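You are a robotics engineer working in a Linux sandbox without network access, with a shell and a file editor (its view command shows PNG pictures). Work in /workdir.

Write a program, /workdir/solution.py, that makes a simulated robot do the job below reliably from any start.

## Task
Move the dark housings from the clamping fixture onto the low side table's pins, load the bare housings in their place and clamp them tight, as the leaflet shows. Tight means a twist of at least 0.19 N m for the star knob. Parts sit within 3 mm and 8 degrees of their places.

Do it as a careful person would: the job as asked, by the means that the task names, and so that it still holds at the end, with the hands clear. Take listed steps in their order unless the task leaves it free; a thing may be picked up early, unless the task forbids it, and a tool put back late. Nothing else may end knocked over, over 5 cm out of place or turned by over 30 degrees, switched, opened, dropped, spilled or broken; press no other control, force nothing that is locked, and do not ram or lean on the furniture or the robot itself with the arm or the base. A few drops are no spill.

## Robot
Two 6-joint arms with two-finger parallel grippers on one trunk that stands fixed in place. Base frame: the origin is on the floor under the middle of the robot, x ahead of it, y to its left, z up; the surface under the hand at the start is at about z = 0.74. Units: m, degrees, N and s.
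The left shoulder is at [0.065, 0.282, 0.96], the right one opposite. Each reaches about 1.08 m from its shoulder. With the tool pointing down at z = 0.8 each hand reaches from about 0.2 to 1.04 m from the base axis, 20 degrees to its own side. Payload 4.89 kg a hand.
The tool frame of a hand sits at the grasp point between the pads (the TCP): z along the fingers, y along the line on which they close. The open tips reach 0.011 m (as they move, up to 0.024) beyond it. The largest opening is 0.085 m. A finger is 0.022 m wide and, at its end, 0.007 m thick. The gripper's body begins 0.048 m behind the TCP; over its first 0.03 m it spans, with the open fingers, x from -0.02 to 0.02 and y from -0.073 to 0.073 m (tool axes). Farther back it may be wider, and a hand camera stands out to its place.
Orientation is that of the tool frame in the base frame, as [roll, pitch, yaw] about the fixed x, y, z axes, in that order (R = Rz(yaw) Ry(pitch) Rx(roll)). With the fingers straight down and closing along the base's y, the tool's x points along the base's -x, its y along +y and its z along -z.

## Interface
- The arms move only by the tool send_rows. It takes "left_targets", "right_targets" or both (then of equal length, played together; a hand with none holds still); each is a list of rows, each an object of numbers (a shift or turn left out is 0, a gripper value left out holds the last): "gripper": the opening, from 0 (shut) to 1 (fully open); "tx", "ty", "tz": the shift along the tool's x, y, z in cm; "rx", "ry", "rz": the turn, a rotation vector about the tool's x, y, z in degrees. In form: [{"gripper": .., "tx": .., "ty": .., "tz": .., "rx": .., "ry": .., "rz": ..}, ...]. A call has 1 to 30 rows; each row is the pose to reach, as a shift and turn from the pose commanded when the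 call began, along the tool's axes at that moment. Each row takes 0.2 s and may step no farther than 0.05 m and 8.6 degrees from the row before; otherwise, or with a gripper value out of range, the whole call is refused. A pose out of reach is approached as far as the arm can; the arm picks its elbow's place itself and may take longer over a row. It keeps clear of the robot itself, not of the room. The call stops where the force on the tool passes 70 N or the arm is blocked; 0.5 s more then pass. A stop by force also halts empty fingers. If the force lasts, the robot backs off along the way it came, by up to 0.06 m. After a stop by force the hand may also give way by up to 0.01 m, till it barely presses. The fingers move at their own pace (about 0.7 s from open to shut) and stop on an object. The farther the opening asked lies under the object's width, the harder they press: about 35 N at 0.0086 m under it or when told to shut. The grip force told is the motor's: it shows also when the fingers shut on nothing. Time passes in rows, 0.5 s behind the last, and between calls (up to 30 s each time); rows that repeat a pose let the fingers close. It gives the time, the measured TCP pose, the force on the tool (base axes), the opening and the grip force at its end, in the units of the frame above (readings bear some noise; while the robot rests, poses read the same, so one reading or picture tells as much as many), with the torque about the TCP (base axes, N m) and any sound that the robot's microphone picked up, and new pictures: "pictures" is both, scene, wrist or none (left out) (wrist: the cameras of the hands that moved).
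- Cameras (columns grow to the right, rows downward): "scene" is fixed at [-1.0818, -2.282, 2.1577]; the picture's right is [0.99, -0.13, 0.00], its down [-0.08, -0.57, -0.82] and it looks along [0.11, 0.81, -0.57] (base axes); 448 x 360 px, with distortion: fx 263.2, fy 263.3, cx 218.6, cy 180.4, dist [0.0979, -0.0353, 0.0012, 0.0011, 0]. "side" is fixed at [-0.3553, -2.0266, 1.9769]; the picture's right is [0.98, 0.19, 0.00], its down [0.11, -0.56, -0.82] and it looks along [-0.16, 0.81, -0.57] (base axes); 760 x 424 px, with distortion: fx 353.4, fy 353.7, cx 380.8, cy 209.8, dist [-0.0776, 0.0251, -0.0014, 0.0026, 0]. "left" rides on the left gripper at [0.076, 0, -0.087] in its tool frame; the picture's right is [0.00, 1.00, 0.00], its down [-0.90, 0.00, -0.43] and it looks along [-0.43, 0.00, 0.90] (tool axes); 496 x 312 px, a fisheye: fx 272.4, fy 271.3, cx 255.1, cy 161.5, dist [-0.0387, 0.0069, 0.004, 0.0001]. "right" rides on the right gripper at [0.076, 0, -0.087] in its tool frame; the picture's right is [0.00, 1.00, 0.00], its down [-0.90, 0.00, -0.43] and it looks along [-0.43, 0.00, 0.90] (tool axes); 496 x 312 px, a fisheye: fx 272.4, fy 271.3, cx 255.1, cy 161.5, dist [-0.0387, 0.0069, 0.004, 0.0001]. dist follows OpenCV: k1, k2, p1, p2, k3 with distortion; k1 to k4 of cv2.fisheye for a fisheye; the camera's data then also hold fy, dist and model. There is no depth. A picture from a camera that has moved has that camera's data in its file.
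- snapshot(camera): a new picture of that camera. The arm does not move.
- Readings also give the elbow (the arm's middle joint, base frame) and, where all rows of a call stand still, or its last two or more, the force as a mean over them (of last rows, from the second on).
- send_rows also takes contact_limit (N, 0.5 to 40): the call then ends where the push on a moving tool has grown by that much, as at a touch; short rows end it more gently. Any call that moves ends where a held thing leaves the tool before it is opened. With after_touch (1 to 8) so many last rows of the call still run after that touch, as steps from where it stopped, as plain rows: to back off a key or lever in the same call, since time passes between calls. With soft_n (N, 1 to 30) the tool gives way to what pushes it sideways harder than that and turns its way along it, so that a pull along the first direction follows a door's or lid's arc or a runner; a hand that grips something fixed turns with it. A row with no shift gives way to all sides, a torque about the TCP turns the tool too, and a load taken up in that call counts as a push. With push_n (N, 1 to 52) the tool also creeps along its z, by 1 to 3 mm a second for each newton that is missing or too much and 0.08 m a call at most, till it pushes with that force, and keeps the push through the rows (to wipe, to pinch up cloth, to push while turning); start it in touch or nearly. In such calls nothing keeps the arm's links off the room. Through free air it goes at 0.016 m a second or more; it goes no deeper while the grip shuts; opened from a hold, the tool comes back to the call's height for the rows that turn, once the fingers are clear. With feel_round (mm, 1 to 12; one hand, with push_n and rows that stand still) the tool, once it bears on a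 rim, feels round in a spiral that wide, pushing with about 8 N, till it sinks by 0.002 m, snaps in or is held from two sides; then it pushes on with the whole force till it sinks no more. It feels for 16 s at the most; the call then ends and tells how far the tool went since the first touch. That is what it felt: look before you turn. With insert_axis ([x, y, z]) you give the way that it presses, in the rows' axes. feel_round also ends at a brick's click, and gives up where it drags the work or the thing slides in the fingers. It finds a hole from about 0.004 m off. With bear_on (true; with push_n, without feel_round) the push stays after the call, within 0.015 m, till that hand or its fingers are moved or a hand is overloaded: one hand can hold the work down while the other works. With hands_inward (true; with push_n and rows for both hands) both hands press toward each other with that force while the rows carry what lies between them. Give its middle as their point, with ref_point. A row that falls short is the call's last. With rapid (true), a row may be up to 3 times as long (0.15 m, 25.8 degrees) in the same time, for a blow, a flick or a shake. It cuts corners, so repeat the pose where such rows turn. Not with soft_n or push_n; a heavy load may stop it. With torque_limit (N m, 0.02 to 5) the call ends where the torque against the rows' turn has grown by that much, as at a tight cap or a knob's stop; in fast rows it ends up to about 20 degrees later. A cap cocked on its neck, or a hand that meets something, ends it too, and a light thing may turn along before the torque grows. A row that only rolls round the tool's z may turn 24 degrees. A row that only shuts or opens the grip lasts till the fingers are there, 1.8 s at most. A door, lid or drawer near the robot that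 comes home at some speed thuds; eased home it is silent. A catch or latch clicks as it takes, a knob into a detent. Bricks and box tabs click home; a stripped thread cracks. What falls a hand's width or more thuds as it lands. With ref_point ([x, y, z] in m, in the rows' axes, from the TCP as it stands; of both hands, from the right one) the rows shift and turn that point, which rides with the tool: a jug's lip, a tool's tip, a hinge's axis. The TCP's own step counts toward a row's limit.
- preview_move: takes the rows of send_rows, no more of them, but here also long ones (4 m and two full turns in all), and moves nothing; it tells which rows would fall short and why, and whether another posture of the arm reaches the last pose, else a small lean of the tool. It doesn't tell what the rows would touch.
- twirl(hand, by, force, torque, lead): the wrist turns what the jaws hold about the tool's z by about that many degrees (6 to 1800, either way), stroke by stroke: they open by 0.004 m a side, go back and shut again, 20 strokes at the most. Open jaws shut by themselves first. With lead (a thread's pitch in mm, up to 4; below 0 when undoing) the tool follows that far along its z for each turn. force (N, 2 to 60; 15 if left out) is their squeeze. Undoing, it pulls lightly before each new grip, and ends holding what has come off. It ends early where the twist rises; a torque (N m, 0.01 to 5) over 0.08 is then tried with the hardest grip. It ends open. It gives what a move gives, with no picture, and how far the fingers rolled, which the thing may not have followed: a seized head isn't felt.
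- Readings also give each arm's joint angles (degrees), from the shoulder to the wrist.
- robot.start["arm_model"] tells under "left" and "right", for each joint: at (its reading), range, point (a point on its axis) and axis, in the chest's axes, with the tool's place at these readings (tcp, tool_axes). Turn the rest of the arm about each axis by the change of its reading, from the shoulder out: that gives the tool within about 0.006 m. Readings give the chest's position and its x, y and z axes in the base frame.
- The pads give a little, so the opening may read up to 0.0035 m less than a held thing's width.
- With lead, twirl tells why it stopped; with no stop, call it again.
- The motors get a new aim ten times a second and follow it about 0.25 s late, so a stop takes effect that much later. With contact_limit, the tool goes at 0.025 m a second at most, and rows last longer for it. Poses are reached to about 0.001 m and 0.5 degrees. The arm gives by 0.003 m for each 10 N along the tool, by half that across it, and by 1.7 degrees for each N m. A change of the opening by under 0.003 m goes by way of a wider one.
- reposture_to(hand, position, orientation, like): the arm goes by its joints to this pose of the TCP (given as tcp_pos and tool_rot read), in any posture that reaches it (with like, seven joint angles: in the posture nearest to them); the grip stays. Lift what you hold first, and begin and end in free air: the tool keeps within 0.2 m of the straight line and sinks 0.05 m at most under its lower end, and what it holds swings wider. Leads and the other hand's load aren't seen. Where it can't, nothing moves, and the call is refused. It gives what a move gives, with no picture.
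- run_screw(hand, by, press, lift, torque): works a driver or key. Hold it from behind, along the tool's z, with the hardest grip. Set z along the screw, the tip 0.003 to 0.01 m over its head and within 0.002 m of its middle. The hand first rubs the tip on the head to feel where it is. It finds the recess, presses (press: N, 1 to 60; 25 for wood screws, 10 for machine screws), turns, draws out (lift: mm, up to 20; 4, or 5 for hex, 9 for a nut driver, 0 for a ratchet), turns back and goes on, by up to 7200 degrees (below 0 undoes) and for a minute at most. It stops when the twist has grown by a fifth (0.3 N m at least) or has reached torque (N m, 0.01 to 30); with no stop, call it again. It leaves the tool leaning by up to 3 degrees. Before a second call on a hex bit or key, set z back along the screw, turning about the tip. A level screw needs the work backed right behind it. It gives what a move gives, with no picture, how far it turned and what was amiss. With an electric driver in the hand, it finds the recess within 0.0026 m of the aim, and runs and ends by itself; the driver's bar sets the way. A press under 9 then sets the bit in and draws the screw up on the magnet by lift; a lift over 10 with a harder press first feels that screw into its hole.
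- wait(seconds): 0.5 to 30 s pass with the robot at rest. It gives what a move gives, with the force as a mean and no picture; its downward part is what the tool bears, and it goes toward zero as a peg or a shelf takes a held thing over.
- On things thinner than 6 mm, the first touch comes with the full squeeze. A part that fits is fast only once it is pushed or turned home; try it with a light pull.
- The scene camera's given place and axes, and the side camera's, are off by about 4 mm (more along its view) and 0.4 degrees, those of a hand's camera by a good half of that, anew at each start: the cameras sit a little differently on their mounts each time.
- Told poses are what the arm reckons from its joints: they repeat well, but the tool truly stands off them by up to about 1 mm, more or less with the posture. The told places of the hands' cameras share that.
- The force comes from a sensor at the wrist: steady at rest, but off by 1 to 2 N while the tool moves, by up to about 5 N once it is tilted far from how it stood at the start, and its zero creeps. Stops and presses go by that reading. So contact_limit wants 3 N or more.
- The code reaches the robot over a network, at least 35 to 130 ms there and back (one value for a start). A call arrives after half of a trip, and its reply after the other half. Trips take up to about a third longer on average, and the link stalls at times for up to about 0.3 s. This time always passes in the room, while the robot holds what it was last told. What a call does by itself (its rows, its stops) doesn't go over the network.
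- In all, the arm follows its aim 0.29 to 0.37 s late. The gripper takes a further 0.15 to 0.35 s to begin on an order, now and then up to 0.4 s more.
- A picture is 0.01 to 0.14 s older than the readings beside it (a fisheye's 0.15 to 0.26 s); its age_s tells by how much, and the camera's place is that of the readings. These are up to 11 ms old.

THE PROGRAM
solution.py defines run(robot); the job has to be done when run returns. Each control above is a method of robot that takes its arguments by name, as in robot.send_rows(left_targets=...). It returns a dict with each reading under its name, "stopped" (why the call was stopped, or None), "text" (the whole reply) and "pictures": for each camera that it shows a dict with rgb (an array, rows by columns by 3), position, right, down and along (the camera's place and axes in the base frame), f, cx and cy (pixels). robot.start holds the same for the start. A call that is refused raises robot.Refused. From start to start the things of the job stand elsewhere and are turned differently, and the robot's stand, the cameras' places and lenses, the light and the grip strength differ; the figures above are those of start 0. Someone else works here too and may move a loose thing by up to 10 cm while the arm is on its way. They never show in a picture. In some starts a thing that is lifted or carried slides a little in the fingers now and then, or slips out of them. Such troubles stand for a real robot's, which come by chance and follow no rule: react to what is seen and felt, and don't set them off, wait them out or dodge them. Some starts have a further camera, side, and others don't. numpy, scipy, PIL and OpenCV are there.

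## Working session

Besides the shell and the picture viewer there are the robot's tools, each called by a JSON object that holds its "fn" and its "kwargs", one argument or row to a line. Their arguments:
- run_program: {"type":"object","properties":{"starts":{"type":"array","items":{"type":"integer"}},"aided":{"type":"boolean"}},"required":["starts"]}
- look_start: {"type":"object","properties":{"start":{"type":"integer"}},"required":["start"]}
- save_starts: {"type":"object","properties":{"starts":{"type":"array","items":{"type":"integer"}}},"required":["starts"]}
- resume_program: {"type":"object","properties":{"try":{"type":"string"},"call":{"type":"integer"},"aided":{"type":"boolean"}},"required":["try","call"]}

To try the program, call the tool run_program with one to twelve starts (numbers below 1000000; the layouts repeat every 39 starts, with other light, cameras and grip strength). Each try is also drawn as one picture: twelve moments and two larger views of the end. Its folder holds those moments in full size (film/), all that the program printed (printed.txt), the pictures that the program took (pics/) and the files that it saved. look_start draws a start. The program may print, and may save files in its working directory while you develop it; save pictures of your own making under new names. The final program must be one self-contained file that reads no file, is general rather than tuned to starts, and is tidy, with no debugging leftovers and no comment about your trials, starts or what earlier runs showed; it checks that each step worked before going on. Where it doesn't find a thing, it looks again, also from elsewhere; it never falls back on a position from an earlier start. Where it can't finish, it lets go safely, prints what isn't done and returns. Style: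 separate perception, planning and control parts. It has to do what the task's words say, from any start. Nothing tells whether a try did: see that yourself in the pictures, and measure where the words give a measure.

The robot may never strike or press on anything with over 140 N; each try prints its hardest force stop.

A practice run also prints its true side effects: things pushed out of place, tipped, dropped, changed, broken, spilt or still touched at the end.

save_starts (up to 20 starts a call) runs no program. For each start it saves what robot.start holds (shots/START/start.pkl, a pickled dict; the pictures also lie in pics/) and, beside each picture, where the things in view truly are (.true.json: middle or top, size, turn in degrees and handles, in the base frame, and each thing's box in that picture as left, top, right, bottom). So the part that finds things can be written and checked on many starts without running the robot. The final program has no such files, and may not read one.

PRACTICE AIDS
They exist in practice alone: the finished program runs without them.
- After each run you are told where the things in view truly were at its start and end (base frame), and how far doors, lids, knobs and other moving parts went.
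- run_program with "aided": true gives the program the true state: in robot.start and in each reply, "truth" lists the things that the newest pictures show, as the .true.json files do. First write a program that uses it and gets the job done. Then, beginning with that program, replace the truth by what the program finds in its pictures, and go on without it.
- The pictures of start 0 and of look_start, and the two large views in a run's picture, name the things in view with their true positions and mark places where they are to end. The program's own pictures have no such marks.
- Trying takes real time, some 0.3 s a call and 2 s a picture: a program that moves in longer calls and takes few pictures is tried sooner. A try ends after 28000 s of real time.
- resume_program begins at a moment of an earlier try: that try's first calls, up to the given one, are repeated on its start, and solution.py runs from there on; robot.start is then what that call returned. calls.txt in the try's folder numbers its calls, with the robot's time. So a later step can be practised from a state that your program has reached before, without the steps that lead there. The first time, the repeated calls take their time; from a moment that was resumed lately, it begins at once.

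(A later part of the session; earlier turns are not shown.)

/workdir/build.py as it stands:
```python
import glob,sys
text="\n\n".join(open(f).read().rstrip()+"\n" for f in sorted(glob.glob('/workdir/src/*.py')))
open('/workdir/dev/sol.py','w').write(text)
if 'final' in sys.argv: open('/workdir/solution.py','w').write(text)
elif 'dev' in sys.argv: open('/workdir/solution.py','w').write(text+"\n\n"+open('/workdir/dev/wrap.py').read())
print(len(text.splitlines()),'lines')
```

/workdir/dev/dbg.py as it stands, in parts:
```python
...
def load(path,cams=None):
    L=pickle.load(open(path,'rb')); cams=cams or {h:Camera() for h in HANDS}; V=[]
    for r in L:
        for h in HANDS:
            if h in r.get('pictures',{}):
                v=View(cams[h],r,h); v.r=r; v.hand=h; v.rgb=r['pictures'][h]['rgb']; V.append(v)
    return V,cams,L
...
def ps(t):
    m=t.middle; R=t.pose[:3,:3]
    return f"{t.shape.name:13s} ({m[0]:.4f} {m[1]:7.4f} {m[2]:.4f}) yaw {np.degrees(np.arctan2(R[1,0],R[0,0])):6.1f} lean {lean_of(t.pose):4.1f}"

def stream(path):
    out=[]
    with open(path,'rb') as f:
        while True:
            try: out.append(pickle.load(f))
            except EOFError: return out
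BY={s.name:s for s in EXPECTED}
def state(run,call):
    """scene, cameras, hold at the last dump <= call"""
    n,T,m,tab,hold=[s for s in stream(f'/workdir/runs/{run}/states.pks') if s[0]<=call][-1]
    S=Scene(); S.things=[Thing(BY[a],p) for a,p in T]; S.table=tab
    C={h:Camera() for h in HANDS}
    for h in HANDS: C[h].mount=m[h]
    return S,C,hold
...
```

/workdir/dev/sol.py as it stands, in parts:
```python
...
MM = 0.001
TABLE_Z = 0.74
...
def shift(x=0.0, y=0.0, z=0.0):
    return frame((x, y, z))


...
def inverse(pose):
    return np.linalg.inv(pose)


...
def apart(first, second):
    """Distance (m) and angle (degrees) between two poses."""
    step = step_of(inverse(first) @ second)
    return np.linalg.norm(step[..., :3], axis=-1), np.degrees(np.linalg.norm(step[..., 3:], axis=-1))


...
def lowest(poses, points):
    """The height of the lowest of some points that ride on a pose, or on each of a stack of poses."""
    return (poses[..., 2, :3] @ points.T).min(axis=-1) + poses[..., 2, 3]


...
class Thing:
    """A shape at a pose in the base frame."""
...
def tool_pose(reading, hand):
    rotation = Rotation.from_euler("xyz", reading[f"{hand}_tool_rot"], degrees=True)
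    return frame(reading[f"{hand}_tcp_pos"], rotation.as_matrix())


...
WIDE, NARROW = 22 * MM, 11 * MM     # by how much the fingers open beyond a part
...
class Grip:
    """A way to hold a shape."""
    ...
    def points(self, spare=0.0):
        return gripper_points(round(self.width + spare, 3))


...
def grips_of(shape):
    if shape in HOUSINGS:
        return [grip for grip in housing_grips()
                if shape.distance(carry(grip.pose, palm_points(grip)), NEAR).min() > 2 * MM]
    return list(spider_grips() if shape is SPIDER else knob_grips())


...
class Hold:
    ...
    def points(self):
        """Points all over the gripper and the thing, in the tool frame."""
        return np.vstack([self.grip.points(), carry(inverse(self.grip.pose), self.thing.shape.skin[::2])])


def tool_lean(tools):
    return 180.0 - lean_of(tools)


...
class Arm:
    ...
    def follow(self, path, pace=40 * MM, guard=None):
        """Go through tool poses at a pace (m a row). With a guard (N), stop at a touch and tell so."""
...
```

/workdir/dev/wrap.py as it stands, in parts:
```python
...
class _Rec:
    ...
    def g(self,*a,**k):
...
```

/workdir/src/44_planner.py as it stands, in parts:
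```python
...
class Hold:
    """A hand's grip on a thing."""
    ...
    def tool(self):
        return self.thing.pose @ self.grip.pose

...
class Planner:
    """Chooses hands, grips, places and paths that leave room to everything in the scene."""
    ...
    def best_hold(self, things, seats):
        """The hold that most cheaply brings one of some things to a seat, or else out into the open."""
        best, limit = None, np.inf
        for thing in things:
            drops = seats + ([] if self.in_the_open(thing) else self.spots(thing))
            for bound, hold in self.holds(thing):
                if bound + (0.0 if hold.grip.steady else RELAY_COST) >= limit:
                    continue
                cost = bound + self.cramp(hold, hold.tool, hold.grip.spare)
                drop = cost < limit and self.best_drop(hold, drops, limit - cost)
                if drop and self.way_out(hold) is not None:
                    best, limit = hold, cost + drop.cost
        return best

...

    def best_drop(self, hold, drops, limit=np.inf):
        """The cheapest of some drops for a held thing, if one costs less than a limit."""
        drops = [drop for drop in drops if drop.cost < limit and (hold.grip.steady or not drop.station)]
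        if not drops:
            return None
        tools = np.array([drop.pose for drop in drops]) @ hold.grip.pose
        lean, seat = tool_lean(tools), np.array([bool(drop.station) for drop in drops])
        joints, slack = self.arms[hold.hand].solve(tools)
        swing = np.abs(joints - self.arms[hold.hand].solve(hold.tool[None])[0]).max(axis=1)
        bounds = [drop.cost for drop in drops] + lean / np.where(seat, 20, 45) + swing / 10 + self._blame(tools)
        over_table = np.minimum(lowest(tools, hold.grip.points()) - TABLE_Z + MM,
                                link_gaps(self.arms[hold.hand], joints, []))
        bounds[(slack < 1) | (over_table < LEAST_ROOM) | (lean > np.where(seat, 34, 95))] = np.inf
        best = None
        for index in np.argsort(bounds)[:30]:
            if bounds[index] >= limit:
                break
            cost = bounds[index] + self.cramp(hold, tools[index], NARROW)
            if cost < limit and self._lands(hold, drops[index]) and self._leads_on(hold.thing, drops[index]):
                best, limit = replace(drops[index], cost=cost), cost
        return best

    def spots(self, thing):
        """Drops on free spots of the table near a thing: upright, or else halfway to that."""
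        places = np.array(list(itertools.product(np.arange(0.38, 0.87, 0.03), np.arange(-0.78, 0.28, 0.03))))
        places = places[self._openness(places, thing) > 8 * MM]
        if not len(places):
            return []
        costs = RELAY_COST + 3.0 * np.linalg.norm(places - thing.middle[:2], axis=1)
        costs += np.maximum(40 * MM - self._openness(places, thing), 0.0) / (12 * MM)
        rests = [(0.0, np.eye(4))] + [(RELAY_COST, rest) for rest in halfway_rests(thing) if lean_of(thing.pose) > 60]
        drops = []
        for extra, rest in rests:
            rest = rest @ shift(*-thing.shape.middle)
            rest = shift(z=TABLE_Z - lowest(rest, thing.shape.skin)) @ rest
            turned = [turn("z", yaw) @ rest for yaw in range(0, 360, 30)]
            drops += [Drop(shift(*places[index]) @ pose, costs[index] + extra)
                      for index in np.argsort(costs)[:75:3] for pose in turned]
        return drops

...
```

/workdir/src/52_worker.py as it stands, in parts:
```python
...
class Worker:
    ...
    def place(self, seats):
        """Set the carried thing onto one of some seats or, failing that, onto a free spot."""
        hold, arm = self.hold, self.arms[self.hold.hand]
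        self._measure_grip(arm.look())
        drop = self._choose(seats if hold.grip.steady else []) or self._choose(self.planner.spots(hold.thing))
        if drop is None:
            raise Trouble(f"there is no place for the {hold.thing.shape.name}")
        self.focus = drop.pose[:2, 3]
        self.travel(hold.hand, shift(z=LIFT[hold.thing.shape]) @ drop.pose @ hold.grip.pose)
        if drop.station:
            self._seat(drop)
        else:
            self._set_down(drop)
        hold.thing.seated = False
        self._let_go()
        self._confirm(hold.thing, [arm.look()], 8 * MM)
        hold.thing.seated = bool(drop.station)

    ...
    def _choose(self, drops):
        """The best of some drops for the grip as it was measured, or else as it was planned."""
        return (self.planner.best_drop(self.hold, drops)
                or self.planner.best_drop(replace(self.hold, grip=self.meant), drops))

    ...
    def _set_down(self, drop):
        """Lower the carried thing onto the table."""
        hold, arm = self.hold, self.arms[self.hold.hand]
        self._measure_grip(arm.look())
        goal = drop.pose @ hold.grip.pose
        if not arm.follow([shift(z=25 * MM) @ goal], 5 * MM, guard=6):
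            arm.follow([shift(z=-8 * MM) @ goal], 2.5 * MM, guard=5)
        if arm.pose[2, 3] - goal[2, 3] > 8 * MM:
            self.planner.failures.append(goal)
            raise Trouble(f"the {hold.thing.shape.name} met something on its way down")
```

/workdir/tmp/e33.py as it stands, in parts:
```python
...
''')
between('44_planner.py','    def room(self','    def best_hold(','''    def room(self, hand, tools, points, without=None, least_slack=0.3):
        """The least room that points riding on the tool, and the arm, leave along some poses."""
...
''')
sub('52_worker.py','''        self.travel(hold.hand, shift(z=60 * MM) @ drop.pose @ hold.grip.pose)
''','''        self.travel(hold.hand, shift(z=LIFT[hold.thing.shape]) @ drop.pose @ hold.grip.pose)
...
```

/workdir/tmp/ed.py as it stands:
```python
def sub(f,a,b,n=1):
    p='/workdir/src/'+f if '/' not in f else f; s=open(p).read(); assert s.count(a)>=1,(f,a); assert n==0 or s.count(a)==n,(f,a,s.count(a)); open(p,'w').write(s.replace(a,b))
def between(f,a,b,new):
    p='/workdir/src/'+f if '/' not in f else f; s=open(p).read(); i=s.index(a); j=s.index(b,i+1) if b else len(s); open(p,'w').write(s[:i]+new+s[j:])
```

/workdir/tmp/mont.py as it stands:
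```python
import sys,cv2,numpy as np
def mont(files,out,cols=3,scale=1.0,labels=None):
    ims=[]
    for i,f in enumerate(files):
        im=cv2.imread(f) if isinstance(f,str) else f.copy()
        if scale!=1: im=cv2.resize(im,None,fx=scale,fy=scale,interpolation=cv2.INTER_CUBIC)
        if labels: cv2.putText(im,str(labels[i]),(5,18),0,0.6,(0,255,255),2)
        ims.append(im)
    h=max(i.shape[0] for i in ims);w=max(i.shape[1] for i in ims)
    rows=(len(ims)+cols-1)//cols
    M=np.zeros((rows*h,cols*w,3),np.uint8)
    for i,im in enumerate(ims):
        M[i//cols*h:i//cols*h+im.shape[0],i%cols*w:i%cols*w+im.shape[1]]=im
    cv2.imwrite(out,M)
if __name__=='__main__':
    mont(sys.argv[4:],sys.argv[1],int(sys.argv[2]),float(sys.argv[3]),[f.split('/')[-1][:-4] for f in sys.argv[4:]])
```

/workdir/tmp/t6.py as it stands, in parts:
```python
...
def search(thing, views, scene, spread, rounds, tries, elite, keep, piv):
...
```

{"fn": "run_program", "kwargs": {
  "starts": [4061,4064,4071,4075,4077,4078,4079,4080,4086,4029,4042,4055],
  "aided": true
}}

```text
start 4061: the program ran to its end; ended at 961 s after 374 calls; force stops 0; side effects: none; picture: runs/024_start4061/film.png
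truly, at the start (base frame, m): small bare housing middle [0.774, -0.015, 0.782], turned 65.0 degrees; small dark housing middle [0.725, -0.206, 0.766], turned -94.0 degrees; small bare housing middle [0.648, 0.052, 0.782], turned -180.0 degrees; small dark housing middle [0.58, -0.169, 0.796], turned 109.0 degrees; small bare housing middle [0.627, -0.035, 0.782], turned -6.0 degrees; small dark housing middle [0.45, -0.166, 0.789], turned -68.0 degrees; small bare housing middle [0.481, -0.022, 0.782], turned -46.0 degrees; small dark housing middle [0.451, -0.418, 0.782], turned 100.0 degrees; clamp spider middle [0.551, 0.253, 0.75], turned 119.0 degrees; star knob middle [0.731, -0.711, 0.75], turned 172.0 degrees; leaflet middle [0.882, -0.302, 0.873], turned -90.0 degrees
truly, at the end (base frame, m): small bare housing middle [0.625, -0.198, 0.808], turned 90.0 degrees; small dark housing middle [0.547, -0.475, 0.851], turned -90.0 degrees; small bare housing middle [0.525, -0.198, 0.808], turned 90.0 degrees; small dark housing middle [0.547, -0.593, 0.851], turned -90.0 degrees; small bare housing middle [0.525, -0.302, 0.808], turned -90.0 degrees; small dark housing middle [0.643, -0.474, 0.851], turned -90.0 degrees; small bare housing middle [0.625, -0.302, 0.808], turned -90.0 degrees; small dark housing middle [0.644, -0.593, 0.851], turned -90.0 degrees; clamp spider middle [0.575, -0.25, 0.86], turned 90.0 degrees; star knob middle [0.575, -0.25, 0.88], turned -180.0 degrees
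Trouble: the bare housing isn't where it was expected.
Done: all parts are seated, and the star knob has borne a twist of 0.38 N m.
cpu 68s

start 4064: the program ran to its end; ended at 933 s after 334 calls; force stops 0; side effects: none; picture: runs/024_start4064/film.png
truly, at the start (base frame, m): small bare housing middle [0.421, -0.013, 0.782], turned 89.0 degrees; small dark housing middle [0.465, -0.098, 0.766], turned 108.0 degrees; small bare housing middle [0.767, -0.126, 0.782], turned 175.0 degrees; small dark housing middle [0.774, -0.229, 0.782], turned -95.0 degrees; small bare housing middle [0.835, 0.155, 0.782], turned -86.0 degrees; small dark housing middle [0.74, 0.109, 0.782], turned -81.0 degrees; small bare housing middle [0.554, 0.126, 0.782], turned -4.0 degrees; small dark housing middle [0.478, -0.229, 0.782], turned -19.0 degrees; clamp spider middle [0.592, 0.308, 0.75], turned 10.0 degrees; star knob middle [0.775, -0.626, 0.75], turned 34.0 degrees
truly, at the end (base frame, m): small bare housing middle [0.575, -0.098, 0.808], turned 90.0 degrees; small dark housing middle [0.597, -0.375, 0.851], turned -90.0 degrees; small bare housing middle [0.675, -0.098, 0.808], turned 90.0 degrees; small dark housing middle [0.693, -0.375, 0.851], turned -90.0 degrees; small bare housing middle [0.575, -0.202, 0.808], turned -90.0 degrees; small dark housing middle [0.693, -0.493, 0.851], turned -90.0 degrees; small bare housing middle [0.675, -0.202, 0.808], turned -90.0 degrees; small dark housing middle [0.597, -0.493, 0.851], turned -90.0 degrees; clamp spider middle [0.625, -0.15, 0.86], turned -90.0 degrees; star knob middle [0.625, -0.15, 0.88], turned 30.0 degrees
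Done: all parts are seated, and the star knob has borne a twist of 0.38 N m.
cpu 56s

start 4071: the program ran to its end; ended at 1027 s after 410 calls; force stops 0; side effects: none; picture: runs/024_start4071/film.png
truly, at the start (base frame, m): small bare housing middle [0.573, 0.012, 0.782], turned 95.0 degrees; small dark housing middle [0.82, -0.038, 0.782], turned 157.0 degrees; small bare housing middle [0.951, 0.015, 0.782], turned -66.0 degrees; small dark housing middle [0.817, -0.347, 0.766], turned 88.0 degrees; small bare housing middle [0.682, -0.018, 0.782], turned 99.0 degrees; small dark housing middle [0.549, -0.47, 0.782], turned -114.0 degrees; small bare housing middle [0.821, -0.178, 0.782], turned -147.0 degrees; small dark housing middle [0.548, -0.279, 0.79], turned 0.0 degrees; clamp spider middle [0.818, 0.189, 0.75], turned -82.0 degrees; star knob middle [0.846, -0.693, 0.75], turned -28.0 degrees
truly, at the end (base frame, m): small bare housing middle [0.625, -0.198, 0.808], turned 90.0 degrees; small dark housing middle [0.743, -0.475, 0.851], turned -90.0 degrees; small bare housing middle [0.625, -0.302, 0.808], turned -90.0 degrees; small dark housing middle [0.743, -0.593, 0.851], turned -90.0 degrees; small bare housing middle [0.725, -0.198, 0.808], turned 90.0 degrees; small dark housing middle [0.647, -0.475, 0.851], turned -90.0 degrees; small bare housing middle [0.725, -0.302, 0.808], turned -90.0 degrees; small dark housing middle [0.647, -0.593, 0.851], turned -90.0 degrees; clamp spider middle [0.675, -0.25, 0.86], turned -90.0 degrees; star knob middle [0.675, -0.25, 0.88], turned -40.0 degrees
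Done: all parts are seated, and the star knob has borne a twist of 0.38 N m.
cpu 59s

start 4075: the program ran to its end; ended at 937 s after 336 calls; force stops 0; side effects: none; picture: runs/024_start4075/film.png
truly, at the start (base frame, m): small bare housing middle [0.784, 0.034, 0.782], turned -18.0 degrees; small dark housing middle [0.725, -0.098, 0.808], turned 90.0 degrees; small bare housing middle [0.496, 0.253, 0.782], turned 75.0 degrees; small dark housing middle [0.823, -0.283, 0.782], turned 161.0 degrees; small bare housing middle [0.496, -0.005, 0.782], turned -36.0 degrees; small dark housing middle [0.849, -0.097, 0.782], turned -179.0 degrees; small bare housing middle [0.654, 0.133, 0.782], turned -39.0 degrees; small dark housing middle [0.519, -0.31, 0.766], turned -79.0 degrees; clamp spider middle [0.753, 0.295, 0.75], turned -46.0 degrees; star knob middle [0.504, -0.574, 0.75], turned 63.0 degrees
truly, at the end (base frame, m): small bare housing middle [0.725, -0.098, 0.808], turned 90.0 degrees; small dark housing middle [0.647, -0.493, 0.851], turned -90.0 degrees; small bare housing middle [0.625, -0.098, 0.808], turned 90.0 degrees; small dark housing middle [0.743, -0.493, 0.851], turned -90.0 degrees; small bare housing middle [0.625, -0.202, 0.808], turned -90.0 degrees; small dark housing middle [0.743, -0.375, 0.851], turned -90.0 degrees; small bare housing middle [0.725, -0.202, 0.808], turned -90.0 degrees; small dark housing middle [0.647, -0.375, 0.851], turned -90.0 degrees; clamp spider middle [0.675, -0.15, 0.86], turned -90.0 degrees; star knob middle [0.675, -0.15, 0.88], turned 60.0 degrees
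Done: all parts are seated, and the star knob has borne a twist of 0.38 N m.
cpu 52s

start 4077: the program ran to its end; ended at 933 s after 335 calls; force stops 0; side effects: none; picture: runs/024_start4077/film.png
truly, at the start (base frame, m): small bare housing middle [0.745, 0.017, 0.782], turned 33.0 degrees; small dark housing middle [0.758, -0.14, 0.782], turned -104.0 degrees; small bare housing middle [0.777, 0.212, 0.782], turned 178.0 degrees; small dark housing middle [0.781, -0.368, 0.782], turned -91.0 degrees; small bare housing middle [0.496, -0.033, 0.782], turned -11.0 degrees; small dark housing middle [0.473, -0.122, 0.766], turned 74.0 degrees; small bare housing middle [0.576, 0.052, 0.782], turned -1.0 degrees; small dark housing middle [0.511, -0.418, 0.782], turned -44.0 degrees; clamp spider middle [0.563, 0.221, 0.75], turned 90.0 degrees; star knob middle [0.472, -0.678, 0.75], turned 112.0 degrees; leaflet middle [0.959, -0.235, 0.873], turned -93.0 degrees
truly, at the end (base frame, m): small bare housing middle [0.575, -0.148, 0.808], turned 91.0 degrees; small dark housing middle [0.693, -0.425, 0.851], turned -90.0 degrees; small bare housing middle [0.675, -0.148, 0.808], turned 90.0 degrees; small dark housing middle [0.693, -0.543, 0.851], turned -90.0 degrees; small bare housing middle [0.675, -0.252, 0.808], turned -90.0 degrees; small dark housing middle [0.597, -0.425, 0.851], turned -90.0 degrees; small bare housing middle [0.575, -0.252, 0.808], turned -90.0 degrees; small dark housing middle [0.597, -0.543, 0.851], turned -90.0 degrees; clamp spider middle [0.625, -0.2, 0.86], turned 90.0 degrees; star knob middle [0.625, -0.2, 0.88], turned 120.0 degrees
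Done: all parts are seated, and the star knob has borne a twist of 0.38 N m.
cpu 55s

start 4078: the program ran to its end; ended at 1274 s after 470 calls; force stops 0; side effects: none; picture: runs/024_start4078/film.png
truly, at the start (base frame, m): small bare housing middle [0.433, -0.188, 0.782], turned 149.0 degrees; small dark housing middle [0.708, -0.174, 0.788], turned 151.0 degrees; small bare housing middle [0.784, -0.038, 0.782], turned 15.0 degrees; small dark housing middle [0.451, -0.476, 0.782], turned 94.0 degrees; small bare housing middle [0.569, -0.098, 0.782], turned 49.0 degrees; small dark housing middle [0.737, -0.368, 0.766], turned 93.0 degrees; small bare housing middle [0.741, 0.128, 0.782], turned 88.0 degrees; small dark housing middle [0.418, -0.308, 0.766], turned 89.0 degrees; clamp spider middle [0.563, 0.156, 0.75], turned 104.0 degrees; star knob middle [0.737, -0.485, 0.75], turned 87.0 degrees
truly, at the end (base frame, m): small bare housing middle [0.625, -0.248, 0.808], turned 90.0 degrees; small dark housing middle [0.643, -0.525, 0.851], turned -90.0 degrees; small bare housing middle [0.525, -0.352, 0.808], turned -90.0 degrees; small dark housing middle [0.643, -0.643, 0.851], turned -90.0 degrees; small bare housing middle [0.525, -0.248, 0.808], turned 90.0 degrees; small dark housing middle [0.547, -0.643, 0.851], turned -90.0 degrees; small bare housing middle [0.625, -0.352, 0.808], turned -90.0 degrees; small dark housing middle [0.547, -0.525, 0.851], turned -90.0 degrees; clamp spider middle [0.576, -0.3, 0.86], turned 90.0 degrees; star knob middle [0.575, -0.3, 0.88], turned 80.0 degrees
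Trouble: the dark housing isn't where it was expected.
Trouble: the right hand didn't get through: stopped in row 7 (right hand): the held thing left the tool; the commanded pose is now the measured one.
Done: all parts are seated, and the star knob has borne a twist of 0.38 N m.
cpu 100s

start 4079: the program ran to its end; ended at 1152 s after 440 calls; force stops 0; side effects: none; picture: runs/024_start4079/film.png
truly, at the start (base frame, m): small bare housing middle [0.608, 0.025, 0.782], turned 17.0 degrees; small dark housing middle [0.769, -0.083, 0.782], turned -95.0 degrees; small bare housing middle [0.782, 0.036, 0.782], turned 79.0 degrees; small dark housing middle [0.57, -0.399, 0.766], turned 88.0 degrees; small bare housing middle [0.889, -0.204, 0.782], turned -85.0 degrees; small dark housing middle [0.872, -0.365, 0.766], turned -89.0 degrees; small bare housing middle [0.568, -0.158, 0.782], turned -126.0 degrees; small dark housing middle [0.878, -0.508, 0.782], turned 119.0 degrees; clamp spider middle [0.836, 0.204, 0.75], turned -36.0 degrees; star knob middle [0.759, -0.763, 0.75], turned 4.0 degrees
truly, at the end (base frame, m): small bare housing middle [0.675, -0.352, 0.808], turned -90.0 degrees; small dark housing middle [0.793, -0.525, 0.851], turned -90.0 degrees; small bare housing middle [0.775, -0.248, 0.808], turned 89.0 degrees; small dark housing middle [0.697, -0.525, 0.851], turned -90.0 degrees; small bare housing middle [0.775, -0.352, 0.808], turned -90.0 degrees; small dark housing middle [0.793, -0.643, 0.851], turned -90.0 degrees; small bare housing middle [0.675, -0.248, 0.808], turned 90.0 degrees; small dark housing middle [0.697, -0.643, 0.851], turned -90.0 degrees; clamp spider middle [0.725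, -0.3, 0.86], turned -90.0 degrees; star knob middle [0.725, -0.3, 0.88], turned 80.0 degrees
Trouble: the dark housing isn't where it was expected.
Trouble: there is no place for the dark housing.
Trouble: there is no place for the dark housing.
Done: all parts are seated, and the star knob has borne a twist of 0.38 N m.
cpu 66s

start 4080: the program ran to its end; ended at 984 s after 369 calls; force stops 0; side effects: none; picture: runs/024_start4080/film.png
truly, at the start (base frame, m): small bare housing middle [0.625, -0.072, 0.782], turned -31.0 degrees; small dark housing middle [0.73, -0.302, 0.782], turned -69.0 degrees; small bare housing middle [0.865, 0.009, 0.782], turned -108.0 degrees; small dark housing middle [0.566, -0.341, 0.796], turned 77.0 degrees; small bare housing middle [0.442, -0.096, 0.782], turned -179.0 degrees; small dark housing middle [0.42, -0.269, 0.766], turned -55.0 degrees; small bare housing middle [0.548, 0.031, 0.782], turned -13.0 degrees; small dark housing middle [0.419, -0.391, 0.766], turned -49.0 degrees; clamp spider middle [0.729, 0.089, 0.75], turned -68.0 degrees; star knob middle [0.627, -0.73, 0.75], turned -100.0 degrees; leaflet middle [0.912, -0.303, 0.873], turned -88.0 degrees
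truly, at the end (base frame, m): small bare housing middle [0.525, -0.302, 0.808], turned -90.0 degrees; small dark housing middle [0.644, -0.475, 0.851], turned -90.0 degrees; small bare housing middle [0.525, -0.198, 0.808], turned 90.0 degrees; small dark housing middle [0.547, -0.593, 0.851], turned -90.0 degrees; small bare housing middle [0.625, -0.198, 0.808], turned 90.0 degrees; small dark housing middle [0.548, -0.475, 0.851], turned -90.0 degrees; small bare housing middle [0.625, -0.302, 0.808], turned -90.0 degrees; small dark housing middle [0.643, -0.592, 0.851], turned -90.0 degrees; clamp spider middle [0.575, -0.249, 0.86], turned -90.0 degrees; star knob middle [0.575, -0.25, 0.88], turned -100.0 degrees
Done: all parts are seated, and the star knob has borne a twist of 0.38 N m.
cpu 63s

start 4086: the program ran to its end; ended at 943 s after 360 calls; force stops 0; side effects: none; picture: runs/024_start4086/film.png
truly, at the start (base frame, m): small bare housing middle [0.603, -0.001, 0.782], turned 85.0 degrees; small dark housing middle [0.764, -0.181, 0.782], turned 101.0 degrees; small bare housing middle [0.731, 0.058, 0.782], turned -160.0 degrees; small dark housing middle [0.792, -0.31, 0.782], turned 131.0 degrees; small bare housing middle [0.488, -0.104, 0.782], turned 83.0 degrees; small dark housing middle [0.575, -0.148, 0.808], turned 90.0 degrees; small bare housing middle [0.743, -0.056, 0.782], turned 1.0 degrees; small dark housing middle [0.477, -0.297, 0.766], turned 117.0 degrees; clamp spider middle [0.617, 0.229, 0.75], turned 92.0 degrees; star knob middle [0.494, -0.373, 0.75], turned 72.0 degrees
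truly, at the end (base frame, m): small bare housing middle [0.675, -0.148, 0.808], turned 90.0 degrees; small dark housing middle [0.597, -0.425, 0.851], turned -90.0 degrees; small bare housing middle [0.575, -0.252, 0.808], turned -90.0 degrees; small dark housing middle [0.694, -0.425, 0.851], turned -90.0 degrees; small bare housing middle [0.575, -0.148, 0.808], turned 90.0 degrees; small dark housing middle [0.597, -0.543, 0.851], turned -90.0 degrees; small bare housing middle [0.675, -0.251, 0.808], turned -90.0 degrees; small dark housing middle [0.694, -0.543, 0.851], turned -90.0 degrees; clamp spider middle [0.625, -0.199, 0.86], turned 90.0 degrees; star knob middle [0.625, -0.2, 0.88], turned 60.0 degrees
Trouble: the dark housing isn't where it was expected.
Trouble: the right hand didn't get through: it fell short.
Done: all parts are seated, and the star knob has borne a twist of 0.38 N m.
cpu 59s

start 4029: the program ran to its end; ended at 962 s after 349 calls; force stops 0; side effects: none; picture: runs/024_start4029/film.png
truly, at the start (base frame, m): small bare housing middle [0.68, -0.066, 0.782], turned 13.0 degrees; small dark housing middle [0.573, -0.355, 0.796], turned 1.0 degrees; small bare housing middle [0.799, 0.03, 0.782], turned -103.0 degrees; small dark housing middle [0.731, -0.227, 0.782], turned -71.0 degrees; small bare housing middle [0.444, -0.076, 0.782], turned -165.0 degrees; small dark housing middle [0.438, -0.203, 0.782], turned 118.0 degrees; small bare housing middle [0.406, 0.155, 0.782], turned 17.0 degrees; small dark housing middle [0.709, -0.353, 0.782], turned 87.0 degrees; clamp spider middle [0.747, 0.221, 0.75], turned 3.0 degrees; star knob middle [0.515, -0.743, 0.75], turned 175.0 degrees
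truly, at the end (base frame, m): small bare housing middle [0.525, -0.198, 0.808], turned 90.0 degrees; small dark housing middle [0.547, -0.475, 0.851], turned -90.0 degrees; small bare housing middle [0.625, -0.198, 0.808], turned 90.0 degrees; small dark housing middle [0.643, -0.475, 0.851], turned -90.0 degrees; small bare housing middle [0.625, -0.302, 0.808], turned -90.0 degrees; small dark housing middle [0.643, -0.593, 0.851], turned -90.0 degrees; small bare housing middle [0.525, -0.302, 0.808], turned -90.0 degrees; small dark housing middle [0.547, -0.593, 0.851], turned -90.0 degrees; clamp spider middle [0.575, -0.25, 0.86], turned 0.0 degrees; star knob middle [0.575, -0.25, 0.88], turned -171.0 degrees
Trouble: the dark housing isn't where it was expected.
Done: all parts are seated, and the star knob has borne a twist of 0.38 N m.
cpu 65s

start 4042: the program ran to its end; ended at 840 s after 311 calls; force stops 0; side effects: none; picture: runs/024_start4042/film.png
truly, at the start (base frame, m): small bare housing middle [0.833, 0.006, 0.782], turned -8.0 degrees; small dark housing middle [0.725, -0.098, 0.808], turned 90.0 degrees; small bare housing middle [0.782, 0.111, 0.782], turned 59.0 degrees; small dark housing middle [0.725, -0.202, 0.808], turned -90.0 degrees; small bare housing middle [0.552, -0.109, 0.782], turned 68.0 degrees; small dark housing middle [0.847, -0.2, 0.782], turned 27.0 degrees; small bare housing middle [0.505, 0.052, 0.782], turned 168.0 degrees; small dark housing middle [0.825, -0.332, 0.782], turned -91.0 degrees; clamp spider middle [0.825, 0.282, 0.75], turned -5.0 degrees; star knob middle [0.46, -0.239, 0.75], turned -53.0 degrees
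truly, at the end (base frame, m): small bare housing middle [0.725, -0.202, 0.808], turned -90.0 degrees; small dark housing middle [0.647, -0.375, 0.851], turned -90.0 degrees; small bare housing middle [0.725, -0.098, 0.808], turned 90.0 degrees; small dark housing middle [0.743, -0.375, 0.851], turned -90.0 degrees; small bare housing middle [0.625, -0.098, 0.808], turned 90.0 degrees; small dark housing middle [0.647, -0.493, 0.851], turned -90.0 degrees; small bare housing middle [0.625, -0.202, 0.808], turned -90.0 degrees; small dark housing middle [0.743, -0.493, 0.851], turned -90.0 degrees; clamp spider middle [0.675, -0.15, 0.86], turned 0.0 degrees; star knob middle [0.675, -0.15, 0.88], turned -20.0 degrees
Done: all parts are seated, and the star knob has borne a twist of 0.38 N m.
cpu 51s

start 4055: the program ran to its end; ended at 889 s after 313 calls; force stops 0; side effects: none; picture: runs/024_start4055/film.png
truly, at the start (base frame, m): small bare housing middle [0.729, -0.011, 0.782], turned 171.0 degrees; small dark housing middle [0.43, -0.137, 0.782], turned 50.0 degrees; small bare housing middle [0.653, 0.121, 0.782], turned -97.0 degrees; small dark housing middle [0.707, -0.162, 0.79], turned 15.0 degrees; small bare housing middle [0.448, 0.254, 0.782], turned -135.0 degrees; small dark housing middle [0.525, -0.098, 0.808], turned 90.0 degrees; small bare housing middle [0.51, 0.028, 0.782], turned -143.0 degrees; small dark housing middle [0.749, -0.319, 0.782], turned -25.0 degrees; clamp spider middle [0.669, 0.334, 0.75], turned 146.0 degrees; star knob middle [0.551, -0.674, 0.75], turned 67.0 degrees
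truly, at the end (base frame, m): small bare housing middle [0.625, -0.098, 0.808], turned 90.0 degrees; small dark housing middle [0.547, -0.493, 0.851], turned -90.0 degrees; small bare housing middle [0.625, -0.202, 0.808], turned -90.0 degrees; small dark housing middle [0.643, -0.375, 0.851], turned -90.0 degrees; small bare housing middle [0.525, -0.202, 0.808], turned -90.0 degrees; small dark housing middle [0.547, -0.375, 0.851], turned -90.0 degrees; small bare housing middle [0.525, -0.098, 0.808], turned 90.0 degrees; small dark housing middle [0.643, -0.493, 0.851], turned -90.0 degrees; clamp spider middle [0.575, -0.15, 0.86], turned 0.0 degrees; star knob middle [0.575, -0.15, 0.88], turned 180.0 degrees
Done: all parts are seated, and the star knob has borne a twist of 0.38 N m.
cpu 48s
```

```bash
cd /workdir; grep -v "stop " runs/024_start4079/dev.txt | grep -B7 -A12 "no place" | cut -c1-170 | head -50; echo; grep -B9 -A8 "fell short" runs/024_start4086/dev.txt | cut -c1-190; echo;  grep -B6 -A8 "left the tool" runs/024_start4078/dev.txt | cut -c1-170
```

```text
[134 319s]   grip yaw0.4 tilt0.5 at[-1.6 -1.2 53.5] sp22 w 49.1 edge 0.60 ERR [ 0.4  0.5 -0.3] dyaw -0.8 lean 0.4/0
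[136 324s]   seated; station [ 0.7451 -0.5808]
[141 333s]   confirm dark housing (0.6968 -0.5237 0.8517) yaw -90.1 lean 0.5 fit 0.62 ERR [-0.2  1.3  0.7] dyaw -0.1 lean 0.5/0
[141 333s] PICK right dark housing (0.8710 -0.3633 0.7673) yaw -90.0 lean 92.7 yaw60.0 tilt90.0 at[ 2.2  3.5 42. ] sp22
[145 342s]   confirm dark housing (0.8724 -0.3640 0.7668) yaw -89.4 lean 91.4 fit 0.60 ERR [0.4 1.  0.8] dyaw -0.4 lean 91.4/91
[147 346s]   confirm dark housing (0.8724 -0.3639 0.7669) yaw -89.3 lean 91.1 fit 0.57 ERR [0.4 1.1 0.9] dyaw -0.3 lean 91.1/91
[153 360s]   grip yaw61.8 tilt90.2 at[ 3.9  2.6 42.2] sp22 w 52.4 edge 0.70 ERR [0.4 1.3 1. ] dyaw 0.6 lean 91.0/91
[153 360s] !! place there is no place for the dark housing
[153 360s] RECOVER
[155 362s]   grip yaw61.1 tilt90.0 at[ 4.1  2.8 42.3] sp22 w 52.4 edge 0.68 ERR [0.3 1.3 1.2] dyaw 0.9 lean 90.8/91
[155 362s] !! place there is no place for the dark housing
[155 362s] RECOVER
[157 364s]   grip yaw61.9 tilt90.4 at[ 3.8  2.3 42.1] sp22 w 52.4 edge 0.70 ERR [0.5 1.3 0.6] dyaw 0.6 lean 91.2/91
[160 370s]  RELAY [ 0.4641 -0.3817  0.7672] lean 91
[161 372s]   grip yaw61.7 tilt90.3 at[ 3.8  2.2 41.2] sp22 w 52.4 edge 0.73 ERR [-0.1  1.8  0.2] dyaw -0.2 lean 91.2/91
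[168 386s]   confirm dark housing (0.5003 -0.3610 0.7665) yaw -59.9 lean 91.4 fit 0.69 ERR [0.3 2.  0.5] dyaw 0.1 lean 91.4/91
[180 415s] LOOKED [ 0.46 -0.38] missing []
[180 415s] PICK right dark housing (0.5003 -0.3610 0.7665) yaw -59.9 lean 91.4 yaw60.0 tilt45.0 at[-0.7 -1.4 47.7] sp22
[185 426s]   confirm dark housing (0.4996 -0.3621 0.7664) yaw -59.5 lean 90.8 fit 0.41 ERR [-0.4  0.9  0.4] dyaw 0.5 lean 90.8/91
[187 431s]   confirm dark housing (0.5000 -0.3616 0.7664) yaw -59.8 lean 91.0 fit 0.44 ERR [0.  1.4 0.4] dyaw 0.2 lean 91.0/91
[193 444s]   grip yaw60.0 tilt45.3 at[ 0.7 -2.8 47.6] sp22 w 51.9 edge 0.73 ERR [-0.8  1.3 -0.4] dyaw 0.1 lean 91.4/91
[197 454s]  RELAY [ 0.5    -0.3599  0.74  ] lean 0
[198 454s]   grip yaw59.5 tilt45.0 at[-0.1 -3.3 48.5] sp22 w 51.9 edge 0.73 ERR [-0.1  1.9  0.1] dyaw 0.7 lean 0.2/0

[119 279s] PICK right dark housing (0.4759 -0.2963 0.7664) yaw 117.4 lean 91.1 yaw-120.0 tilt75.0 at[-1.7 -3.2 44.1] sp22
[124 290s]   confirm dark housing (0.4758 -0.2960 0.7668) yaw 117.6 lean 90.6 fit 0.68 ERR [-1.2  1.   0.8] dyaw 0.6 lean 90.6/91
[126 294s]   confirm dark housing (0.4756 -0.2959 0.7668) yaw 117.4 lean 90.9 fit 0.62 ERR [-1.4  1.1  0.8] dyaw 0.4 lean 90.9/91
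[132 306s]   grip yaw-120.0 tilt74.8 at[-2.2 -3.1 44.1] sp22 w 52.1 edge 0.64 ERR [-0.8  1.4  0.4] dyaw 0.3 lean 90.9/91
[136 317s]  RELAY [ 0.41   -0.2699  0.74  ] lean 0
[137 318s]   grip yaw-120.3 tilt75.0 at[-1.2 -2.4 45.3] sp22 w 52.1 edge 0.68 ERR [ 0.7 -2.   0.3] dyaw 0.4 lean 0.4/0
[139 325s]   stop stopped in row 14 (right hand): the force on the tool changed by as mu [0.4098, -0.2728, 0.7857] F [0.0, -1.0, -3.5] T [0.13, 0.06, -0.02]
[144 333s]   confirm dark housing (0.4092 -0.2698 0.7820) yaw 30.0 lean 0.0 fit 0.53 ERR [ 0.2 -0.8  0. ] dyaw 0.0 lean 0.0/0
[144 333s] PICK right dark housing (0.4092 -0.2698 0.7820) yaw 30.0 lean 0.0 yaw-0.0 tilt0.0 at[-2.  0. 53.] sp22
[146 337s] !! _move the right hand didn't get through: it fell short
[146 337s] RECOVER
[158 366s] LOOKED [ 0.41 -0.27] missing []
[158 366s] PICK right dark housing (0.4092 -0.2698 0.7820) yaw 30.0 lean 0.0 yaw180.0 tilt0.0 at[-2.  0. 53.] sp22
[161 371s]   confirm dark housing (0.4088 -0.2697 0.7820) yaw 29.7 lean 0.0 fit 0.61 ERR [-0.2 -0.7  0. ] dyaw -0.3 lean 0.0/0
[163 375s]   confirm dark housing (0.4088 -0.2699 0.7820) yaw 29.8 lean 0.0 fit 0.63 ERR [-0.2 -0.9  0. ] dyaw -0.2 lean 0.0/0
[169 388s]   grip yaw180.0 tilt0.5 at[-2.3  1.5 51.9] sp22 w 49.3 edge 0.62 ERR [-0.  -1.2  0.4] dyaw -0.2 lean 0.7/0
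[174 402s]  SEAT [ 0.6933 -0.5424  0.809 ] station [ 0.6453 -0.4815]
[175 403s]   grip yaw-180.0 tilt0.5 at[-3.9  2.1 52.3] sp22 w 49.3 edge 0.63 ERR [-1.4  0.3  0.9] dyaw 0.2 lean 0.1/1

[402 952s]   seated; station [ 0.5738 -0.2995]
[405 957s]   confirm spider (0.5741 -0.3004 0.8601) yaw 0.2 lean 0.2 fit 0.66 ERR [-1.9 -0.4  0.1] dyaw 0.2 lean 0.2/0
[405 957s] PICK right star knob (0.7366 -0.4848 0.7500) yaw 57.3 lean 0.0 yaw150.0 tilt0.0 at[ 0. -0. 26.] sp22
[411 973s]   confirm star knob (0.7364 -0.4849 0.7500) yaw 57.3 lean 0.0 fit 0.47 ERR [-0.6  0.1  0. ] dyaw 0.3 lean 0.0/0
[413 977s]   confirm star knob (0.7364 -0.4847 0.7500) yaw 57.5 lean 0.0 fit 0.46 ERR [-0.6  0.3  0. ] dyaw 0.5 lean 0.0/0
[418 987s]   grip yaw150.3 tilt1.4 at[ 0.6  0.2 25.5] sp22 w 34.3 edge 0.53 ERR [-1.2 -1.2 -0.2] dyaw 0.2 lean 1.5/1
[419 991s]   stop stopped in row 7 (right hand): the held thing left the tool; the comma [0.716, -0.3395, 0.7906] F [0.5, 0.3, 0.5] T [-0.05, 0.07, 0.03]
[419 991s] !! _move the right hand didn't get through: stopped in row 7 (right hand): the held thing left the tool; the commanded pose is now the measured one
[419 991s] RECOVER
[433 1025s] LOOKED [ 0.72 -0.34] missing []
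[433 1025s] PICK right star knob (0.7303 -0.3950 0.7500) yaw -21.6 lean 0.0 yaw-150.0 tilt0.0 at[ 0.  0. 26.] sp22
[437 1035s]   confirm star knob (0.7301 -0.3956 0.7500) yaw -21.3 lean 0.0 fit 0.66 ERR [-0.9 -0.6  0. ] dyaw 0.7 lean 0.0/0
[439 1039s]   confirm star knob (0.7301 -0.3956 0.7500) yaw -21.4 lean 0.0 fit 0.66 ERR [-0.9 -0.6  0. ] dyaw 0.6 lean 0.0/0
[444 1049s]   grip yaw-150.1 tilt0.6 at[ 0.5  0.3 26.2] sp22 w 34.3 edge 0.65 ERR [-1.3 -0.3 -0.3] dyaw -0.3 lean 0.5/1
[447 1056s]  SEAT [ 0.5738 -0.2995  0.878 ] station [ 0.5738 -0.2995]
[448 1057s]   grip yaw-149.7 tilt0.6 at[ 0.4  0.7 26.2] sp22 w 34.3 edge 0.61 ERR [-1.4 -0.7 -0.7] dyaw -0.4 lean 0.2/1
```

```bash
cd /workdir; python3 tmp/rd.py 024_start4086 143 149 | cut -c1-260; sed -n 144,148p runs/024_start4086/calls.txt | cut -c1-300; cat tmp/rd.py
```

```text
143 332.0 send_rows 9 {'tz': -9.54} [0.4094, -0.3647, 0.805] [178.5, -75.1, 91.1] F [0.3, -0.3, -0.8] T [0.18, 0.07, 0.02] w 0.0651 0.0 ([0.409, -0.269, 0.782], 30.0, 0) {} 
144 332.9 send_rows 1 {} [0.4094, -0.3647, 0.805] [178.5, -75.2, 91.1] F [0.2, -0.2, -0.7] T [0.16, 0.06, -0.01] w 0.0651 0.0 ([0.409, -0.269, 0.782], 30.0, 0) {} 
145 334.8 send_rows 1 {'gripper': 0.85} [0.4094, -0.3647, 0.805] [178.5, -75.2, 91.1] F [0.3, -0.4, -0.8] T [0.18, 0.07, 0.0] w 0.0725 0.0 ([0.409, -0.269, 0.782], 30.0, 0) {} 
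146 336.7 send_rows 7 {'tx': 13.35, 'ty': -11.75, 'tz': -5.53} [0.3141, -0.3795, 0.9206] [178.5, -75.1, 91.1] F [0.1, -0.8, -0.9] T [0.21, 0.05, -0.01] w 0.0725 0.1 ([0.409, -0.269, 0.782], 30.0, 0) {} 
147 339.8 wait 0  [0.3142, -0.3798, 0.9204] [178.5, -75.2, 91.1] F [0.1, -0.9, -0.8] T [0.18, 0.05, -0.01] w 0.0725 0.0 ([0.409, -0.269, 0.782], 30.0, 0) {} 
148 342.8 send_rows 11 {'tx': 3.53, 'ty': -0.64, 'tz': 2.91, 'rx': 36.17, 'ry': -30.52, 'rz': -31.29} [0.3079, -0.3426, 0.9475] [170.6, -39.1, 142.5] F [-0.1, -0.1, -2.4] T [0.19, 0.14, -0.04] w 0.0725 0.0 ([0.409, -0.269, 0.782], 30.0, 0) {} 
149 345.7 send_rows 11 {'tx': 11.08, 'ty': 6.88, 'tz': -5.73, 'rx': 21.53, 'ry': -34.74, 'rz': -39.14} [0.3096, -0.2703, 1.0696] [-179.8, 0.0, 180.0] F [0.7, 0.3, -1.0] T [-0.04, 0.07, 0.01] w 0.0725 0.1 ([0.409, -0.269, 0.782], 30.0, 0) {} 
144 334.8 s send_rows
145 336.7 s send_rows
146 339.8 s wait
147 342.8 s send_rows
148 345.7 s send_rows
import sys; sys.path+=['/workdir/dev']
from dbg import *
L=stream(f'/workdir/runs/{sys.argv[1]}/log.pks'); h=sys.argv[4] if len(sys.argv)>4 else 'right'
for n in range(int(sys.argv[2]),int(sys.argv[3])+1):
    r=L[n-1]; c,k=r['call']; rows=k.get(h+'_targets') or []
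    T=r.get('truth'); T=T['things'] if isinstance(T,dict) else (T or [])
    near=min(T,key=lambda x:np.linalg.norm(np.subtract(x['centre'],r[h+'_tcp_pos'])),default=None)
    print(n,r['t'],c,len(rows),{a:round(b,2) for a,b in rows[-1].items() if abs(b)>.005} if rows else '',r[h+'_tcp_pos'],r[h+'_tool_rot'],'F',r[h+'_wrist_force'],'T',r[h+'_wrist_torque'],'w',r[h+'_gripper_width'],r[h+'_finger_force'],near and (near['centre'],near['yaw'],near['tilt']),{a:b for a,b in r.items() if 'sound' in a or 'heard' in a},(r['stopped'] or '')[:20])
```

```bash
cd /workdir; python3 - <<'E'
import sys; sys.path.insert(0,'tmp')
from ed import *
sub('44_planner.py','''    def best_drop(self, hold, drops, limit=np.inf):
        """The cheapest of some drops for a held thing, if one costs less than a limit."""''','''    def best_drop(self, hold, drops, limit=np.inf, tries=200):
        """The cheapest of some drops for a held thing, if one of the most promising costs less than a limit."""''')
sub('44_planner.py','np.argsort(bounds)[:30]','np.argsort(bounds)[:tries]')
sub('44_planner.py','self.best_drop(hold, drops, limit - cost)','self.best_drop(hold, drops, limit - cost, tries=30)')
E
python3 build.py; cat > tmp/t31.py <<'E'
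import sys,re; sys.path+=['/workdir/dev']
from dbg import *
start=pickle.load(open('/workdir/shots/0/start.pkl','rb'))
run='024_start4079'; L=stream(f'/workdir/runs/{run}/log.pks')
for n in (153,155,157):
    S,C,hold=state(run,n); P=Planner(S,start); tool=tool_pose(L[n-1],'right')
    t=Thing(BY[hold[1]],tool@inverse(hold[2])); g=Grip(hold[2],.0524,WIDE,0,False); h=Hold('right',t,g)
    for tries in (30,200):
        t0=time.time(); d=P.best_drop(h,P.spots(t),tries=tries); print(n,tries,d and (d.cost,ps(Thing(t.shape,d.pose))),f'{time.time()-t0:.1f}s')
E
python3 tmp/t31.py
```

```text
1944 lines
153 30 None 0.0s
153 200 None 0.0s
155 30 None 0.0s
155 200 None 0.0s
157 30 None 0.0s
157 200 None 0.0s
```

```bash
cd /workdir; cat > tmp/t31.py <<'E'
import sys,re; sys.path+=['/workdir/dev']
from dbg import *
start=pickle.load(open('/workdir/shots/0/start.pkl','rb'))
run='024_start4079'; L=stream(f'/workdir/runs/{run}/log.pks')
for n in (153,155,157):
    S,C,hold=state(run,n); P=Planner(S,start); tool=tool_pose(L[n-1],'right')
    t=Thing(BY[hold[1]],tool@inverse(hold[2])); g=Grip(hold[2],.0524,WIDE,0,False); h=Hold('right',t,g)
    meant=min(grips_of(t.shape),key=lambda q:apart(q.pose,g.pose)[0]+apart(q.pose,g.pose)[1]*.001+q.cost*1e-5)
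    D=P.spots(t); print(n,len(D),ps(t),meant.width)
    for hh in (h,replace(h,grip=meant),replace(h,grip=replace(meant,width=.0524))):
      tools=np.array([d.pose for d in D])@hh.grip.pose; lean=tool_lean(tools); ot=lowest(tools,hh.grip.points())-TABLE_Z
      print('  lean',np.unique(lean.round()),'over',np.unique((ot*1e3).round(1)))
      for tries in (30,200):
        t0=time.time(); d=P.best_drop(hh,D,tries=tries); print('  ',tries,d and (d.cost,ps(Thing(t.shape,d.pose))),f'{time.time()-t0:.1f}s')
E
python3 tmp/t31.py
```

```text
153 600 dark housing  (0.8724 -0.3617 0.8520) yaw  -89.4 lean 91.0 0.053933520777581
  lean [ 1. 90.] over [-58.3   1.1]
   30 None 0.0s
   200 None 0.0s
  lean [ 2. 90.] over [-58.    0.5]
   30 None 0.0s
   200 None 0.0s
  lean [ 2. 90.] over [-58.    0.1]
   30 None 0.0s
   200 None 0.0s
155 600 dark housing  (0.8723 -0.3617 0.8522) yaw  -89.1 lean 90.8 0.053933520777581
  lean [ 1. 90.] over [-57.8   0.9]
   30 None 0.0s
   200 None 0.0s
  lean [ 1. 90.] over [-58.    1.1]
   30 None 0.0s
   200 None 0.0s
  lean [ 1. 90.] over [-58.    0.7]
   30 None 0.0s
   200 None 0.0s
157 600 dark housing  (0.8725 -0.3617 0.8516) yaw  -89.4 lean 91.2 0.053933520777581
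  lean [ 1. 90.] over [-58.6   1.5]
   30 None 0.0s
   200 None 0.0s
  lean [ 2. 90.] over [-58.    0.5]
   30 None 0.0s
   200 None 0.0s
  lean [ 2. 90.] over [-58.    0.2]
   30 None 0.0s
   200 None 0.0s
```

```bash
cd /workdir; python3 - <<'E'
import sys; sys.path.insert(0,'tmp')
from ed import *
sub('44_planner.py','''    def spots(self, thing):
        """Drops on free spots of the table near a thing: upright, or else halfway to that."""''','''    def spots(self, thing, over=0.0):
        """Drops on, or a little over, free spots of the table near a thing: upright, or else halfway to that."""''')
sub('44_planner.py','rest = shift(z=TABLE_Z - lowest(rest, thing.shape.skin)) @ rest','rest = shift(z=TABLE_Z + over - lowest(rest, thing.shape.skin)) @ rest')
sub('52_worker.py','''        drop = self._choose(seats if hold.grip.steady else []) or self._choose(self.planner.spots(hold.thing))
''','''        drop = (self._choose(seats if hold.grip.steady else []) or self._choose(self.planner.spots(hold.thing))
                or self._choose(self.planner.spots(hold.thing, over=4 * MM)))
''')
sub('52_worker.py','arm.follow([shift(z=-8 * MM) @ goal], 2.5 * MM, guard=5)','arm.follow([shift(z=-10 * MM) @ goal], 2.5 * MM, guard=5)')
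E
python3 build.py; sed -i 's/D=P.spots(t);/D=P.spots(t,.004);/' tmp/t31.py; python3 tmp/t31.py | head -12; awk 'length>120{print FILENAME": "FNR}' src/*.py
```

```text
1945 lines
153 600 dark housing  (0.8724 -0.3617 0.8520) yaw  -89.4 lean 91.0 0.053933520777581
  lean [ 1. 90.] over [-54.3   5.1]
   30 (np.float64(15.267030257134481), 'dark housing  (0.5000 -0.3600 0.7703) yaw  -59.4 lean 91.0') 0.1s
   200 (np.float64(15.267030257134481), 'dark housing  (0.5000 -0.3600 0.7703) yaw  -59.4 lean 91.0') 0.1s
  lean [ 2. 90.] over [-54.    4.5]
   30 (np.float64(15.293416704658608), 'dark housing  (0.5000 -0.3600 0.7703) yaw -149.4 lean 91.0') 0.1s
   200 (np.float64(15.293416704658608), 'dark housing  (0.5000 -0.3600 0.7703) yaw -149.4 lean 91.0') 0.1s
  lean [ 2. 90.] over [-54.    4.1]
   30 (np.float64(15.293416704658608), 'dark housing  (0.5000 -0.3600 0.7703) yaw -149.4 lean 91.0') 0.1s
   200 (np.float64(15.293416704658608), 'dark housing  (0.5000 -0.3600 0.7703) yaw -149.4 lean 91.0') 0.1s
155 600 dark housing  (0.8723 -0.3617 0.8522) yaw  -89.1 lean 90.8 0.053933520777581
  lean [ 1. 90.] over [-53.8   4.9]
```

```bash
cd /workdir; python3 build.py final; python3 - <<'E'
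import ast,collections,re
src=open('/workdir/solution.py').read(); T=ast.parse(src)
defs=set(); uses=collections.Counter()
for n in ast.walk(T):
    if isinstance(n,(ast.FunctionDef,ast.ClassDef)): defs.add(n.name)
    elif isinstance(n,ast.Name):
        if isinstance(n.ctx,ast.Store): defs.add(n.id)
        else: uses[n.id]+=1
    elif isinstance(n,ast.Attribute):
        if isinstance(n.ctx,ast.Store): defs.add(n.attr)
        else: uses[n.attr]+=1
    elif isinstance(n,ast.alias): defs.add((n.asname or n.name).split('.')[0])
    elif isinstance(n,ast.keyword) and n.arg: uses[n.arg]+=0
print('unused',[d for d in sorted(defs) if not uses[d]])
for f in ast.walk(T):
    if isinstance(f,ast.FunctionDef):
        loads={n.id for n in ast.walk(f) if isinstance(n,ast.Name) and isinstance(n.ctx,ast.Load)}
        st={n.id for n in ast.walk(f) if isinstance(n,ast.Name) and isinstance(n.ctx,ast.Store)}|{a.arg for a in f.args.args}
        u=st-loads-{'_','self'}
        if u: print(f.name,u)
print([l for l in src.splitlines() if re.search(r'open\(|truth|print\(|pickle|start \d|trial',l)])
E
wc solution.py
```

```text
1945 lines
unused ['_', '__init__', 'run']
['            drops = seats + ([] if self.in_the_open(thing) else self.spots(thing))', '    def in_the_open(self, thing):', '                print(f"Trouble: {trouble}.")', '        print("Not done: " + "; ".join(job.undone()) + ".")', '        print(f"Done: all parts are seated, and the star knob has borne a twist of {TWIST} N m.")']
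 1945 11240 95487 solution.py
```

```bash
cd /workdir; rm -rf src_bak8; cp -r src src_bak8; cp solution.py final_v1.py; md5sum solution.py
```

```text
db7b12d6f4d62bf8221c1b8c77ab9aae  solution.py
```

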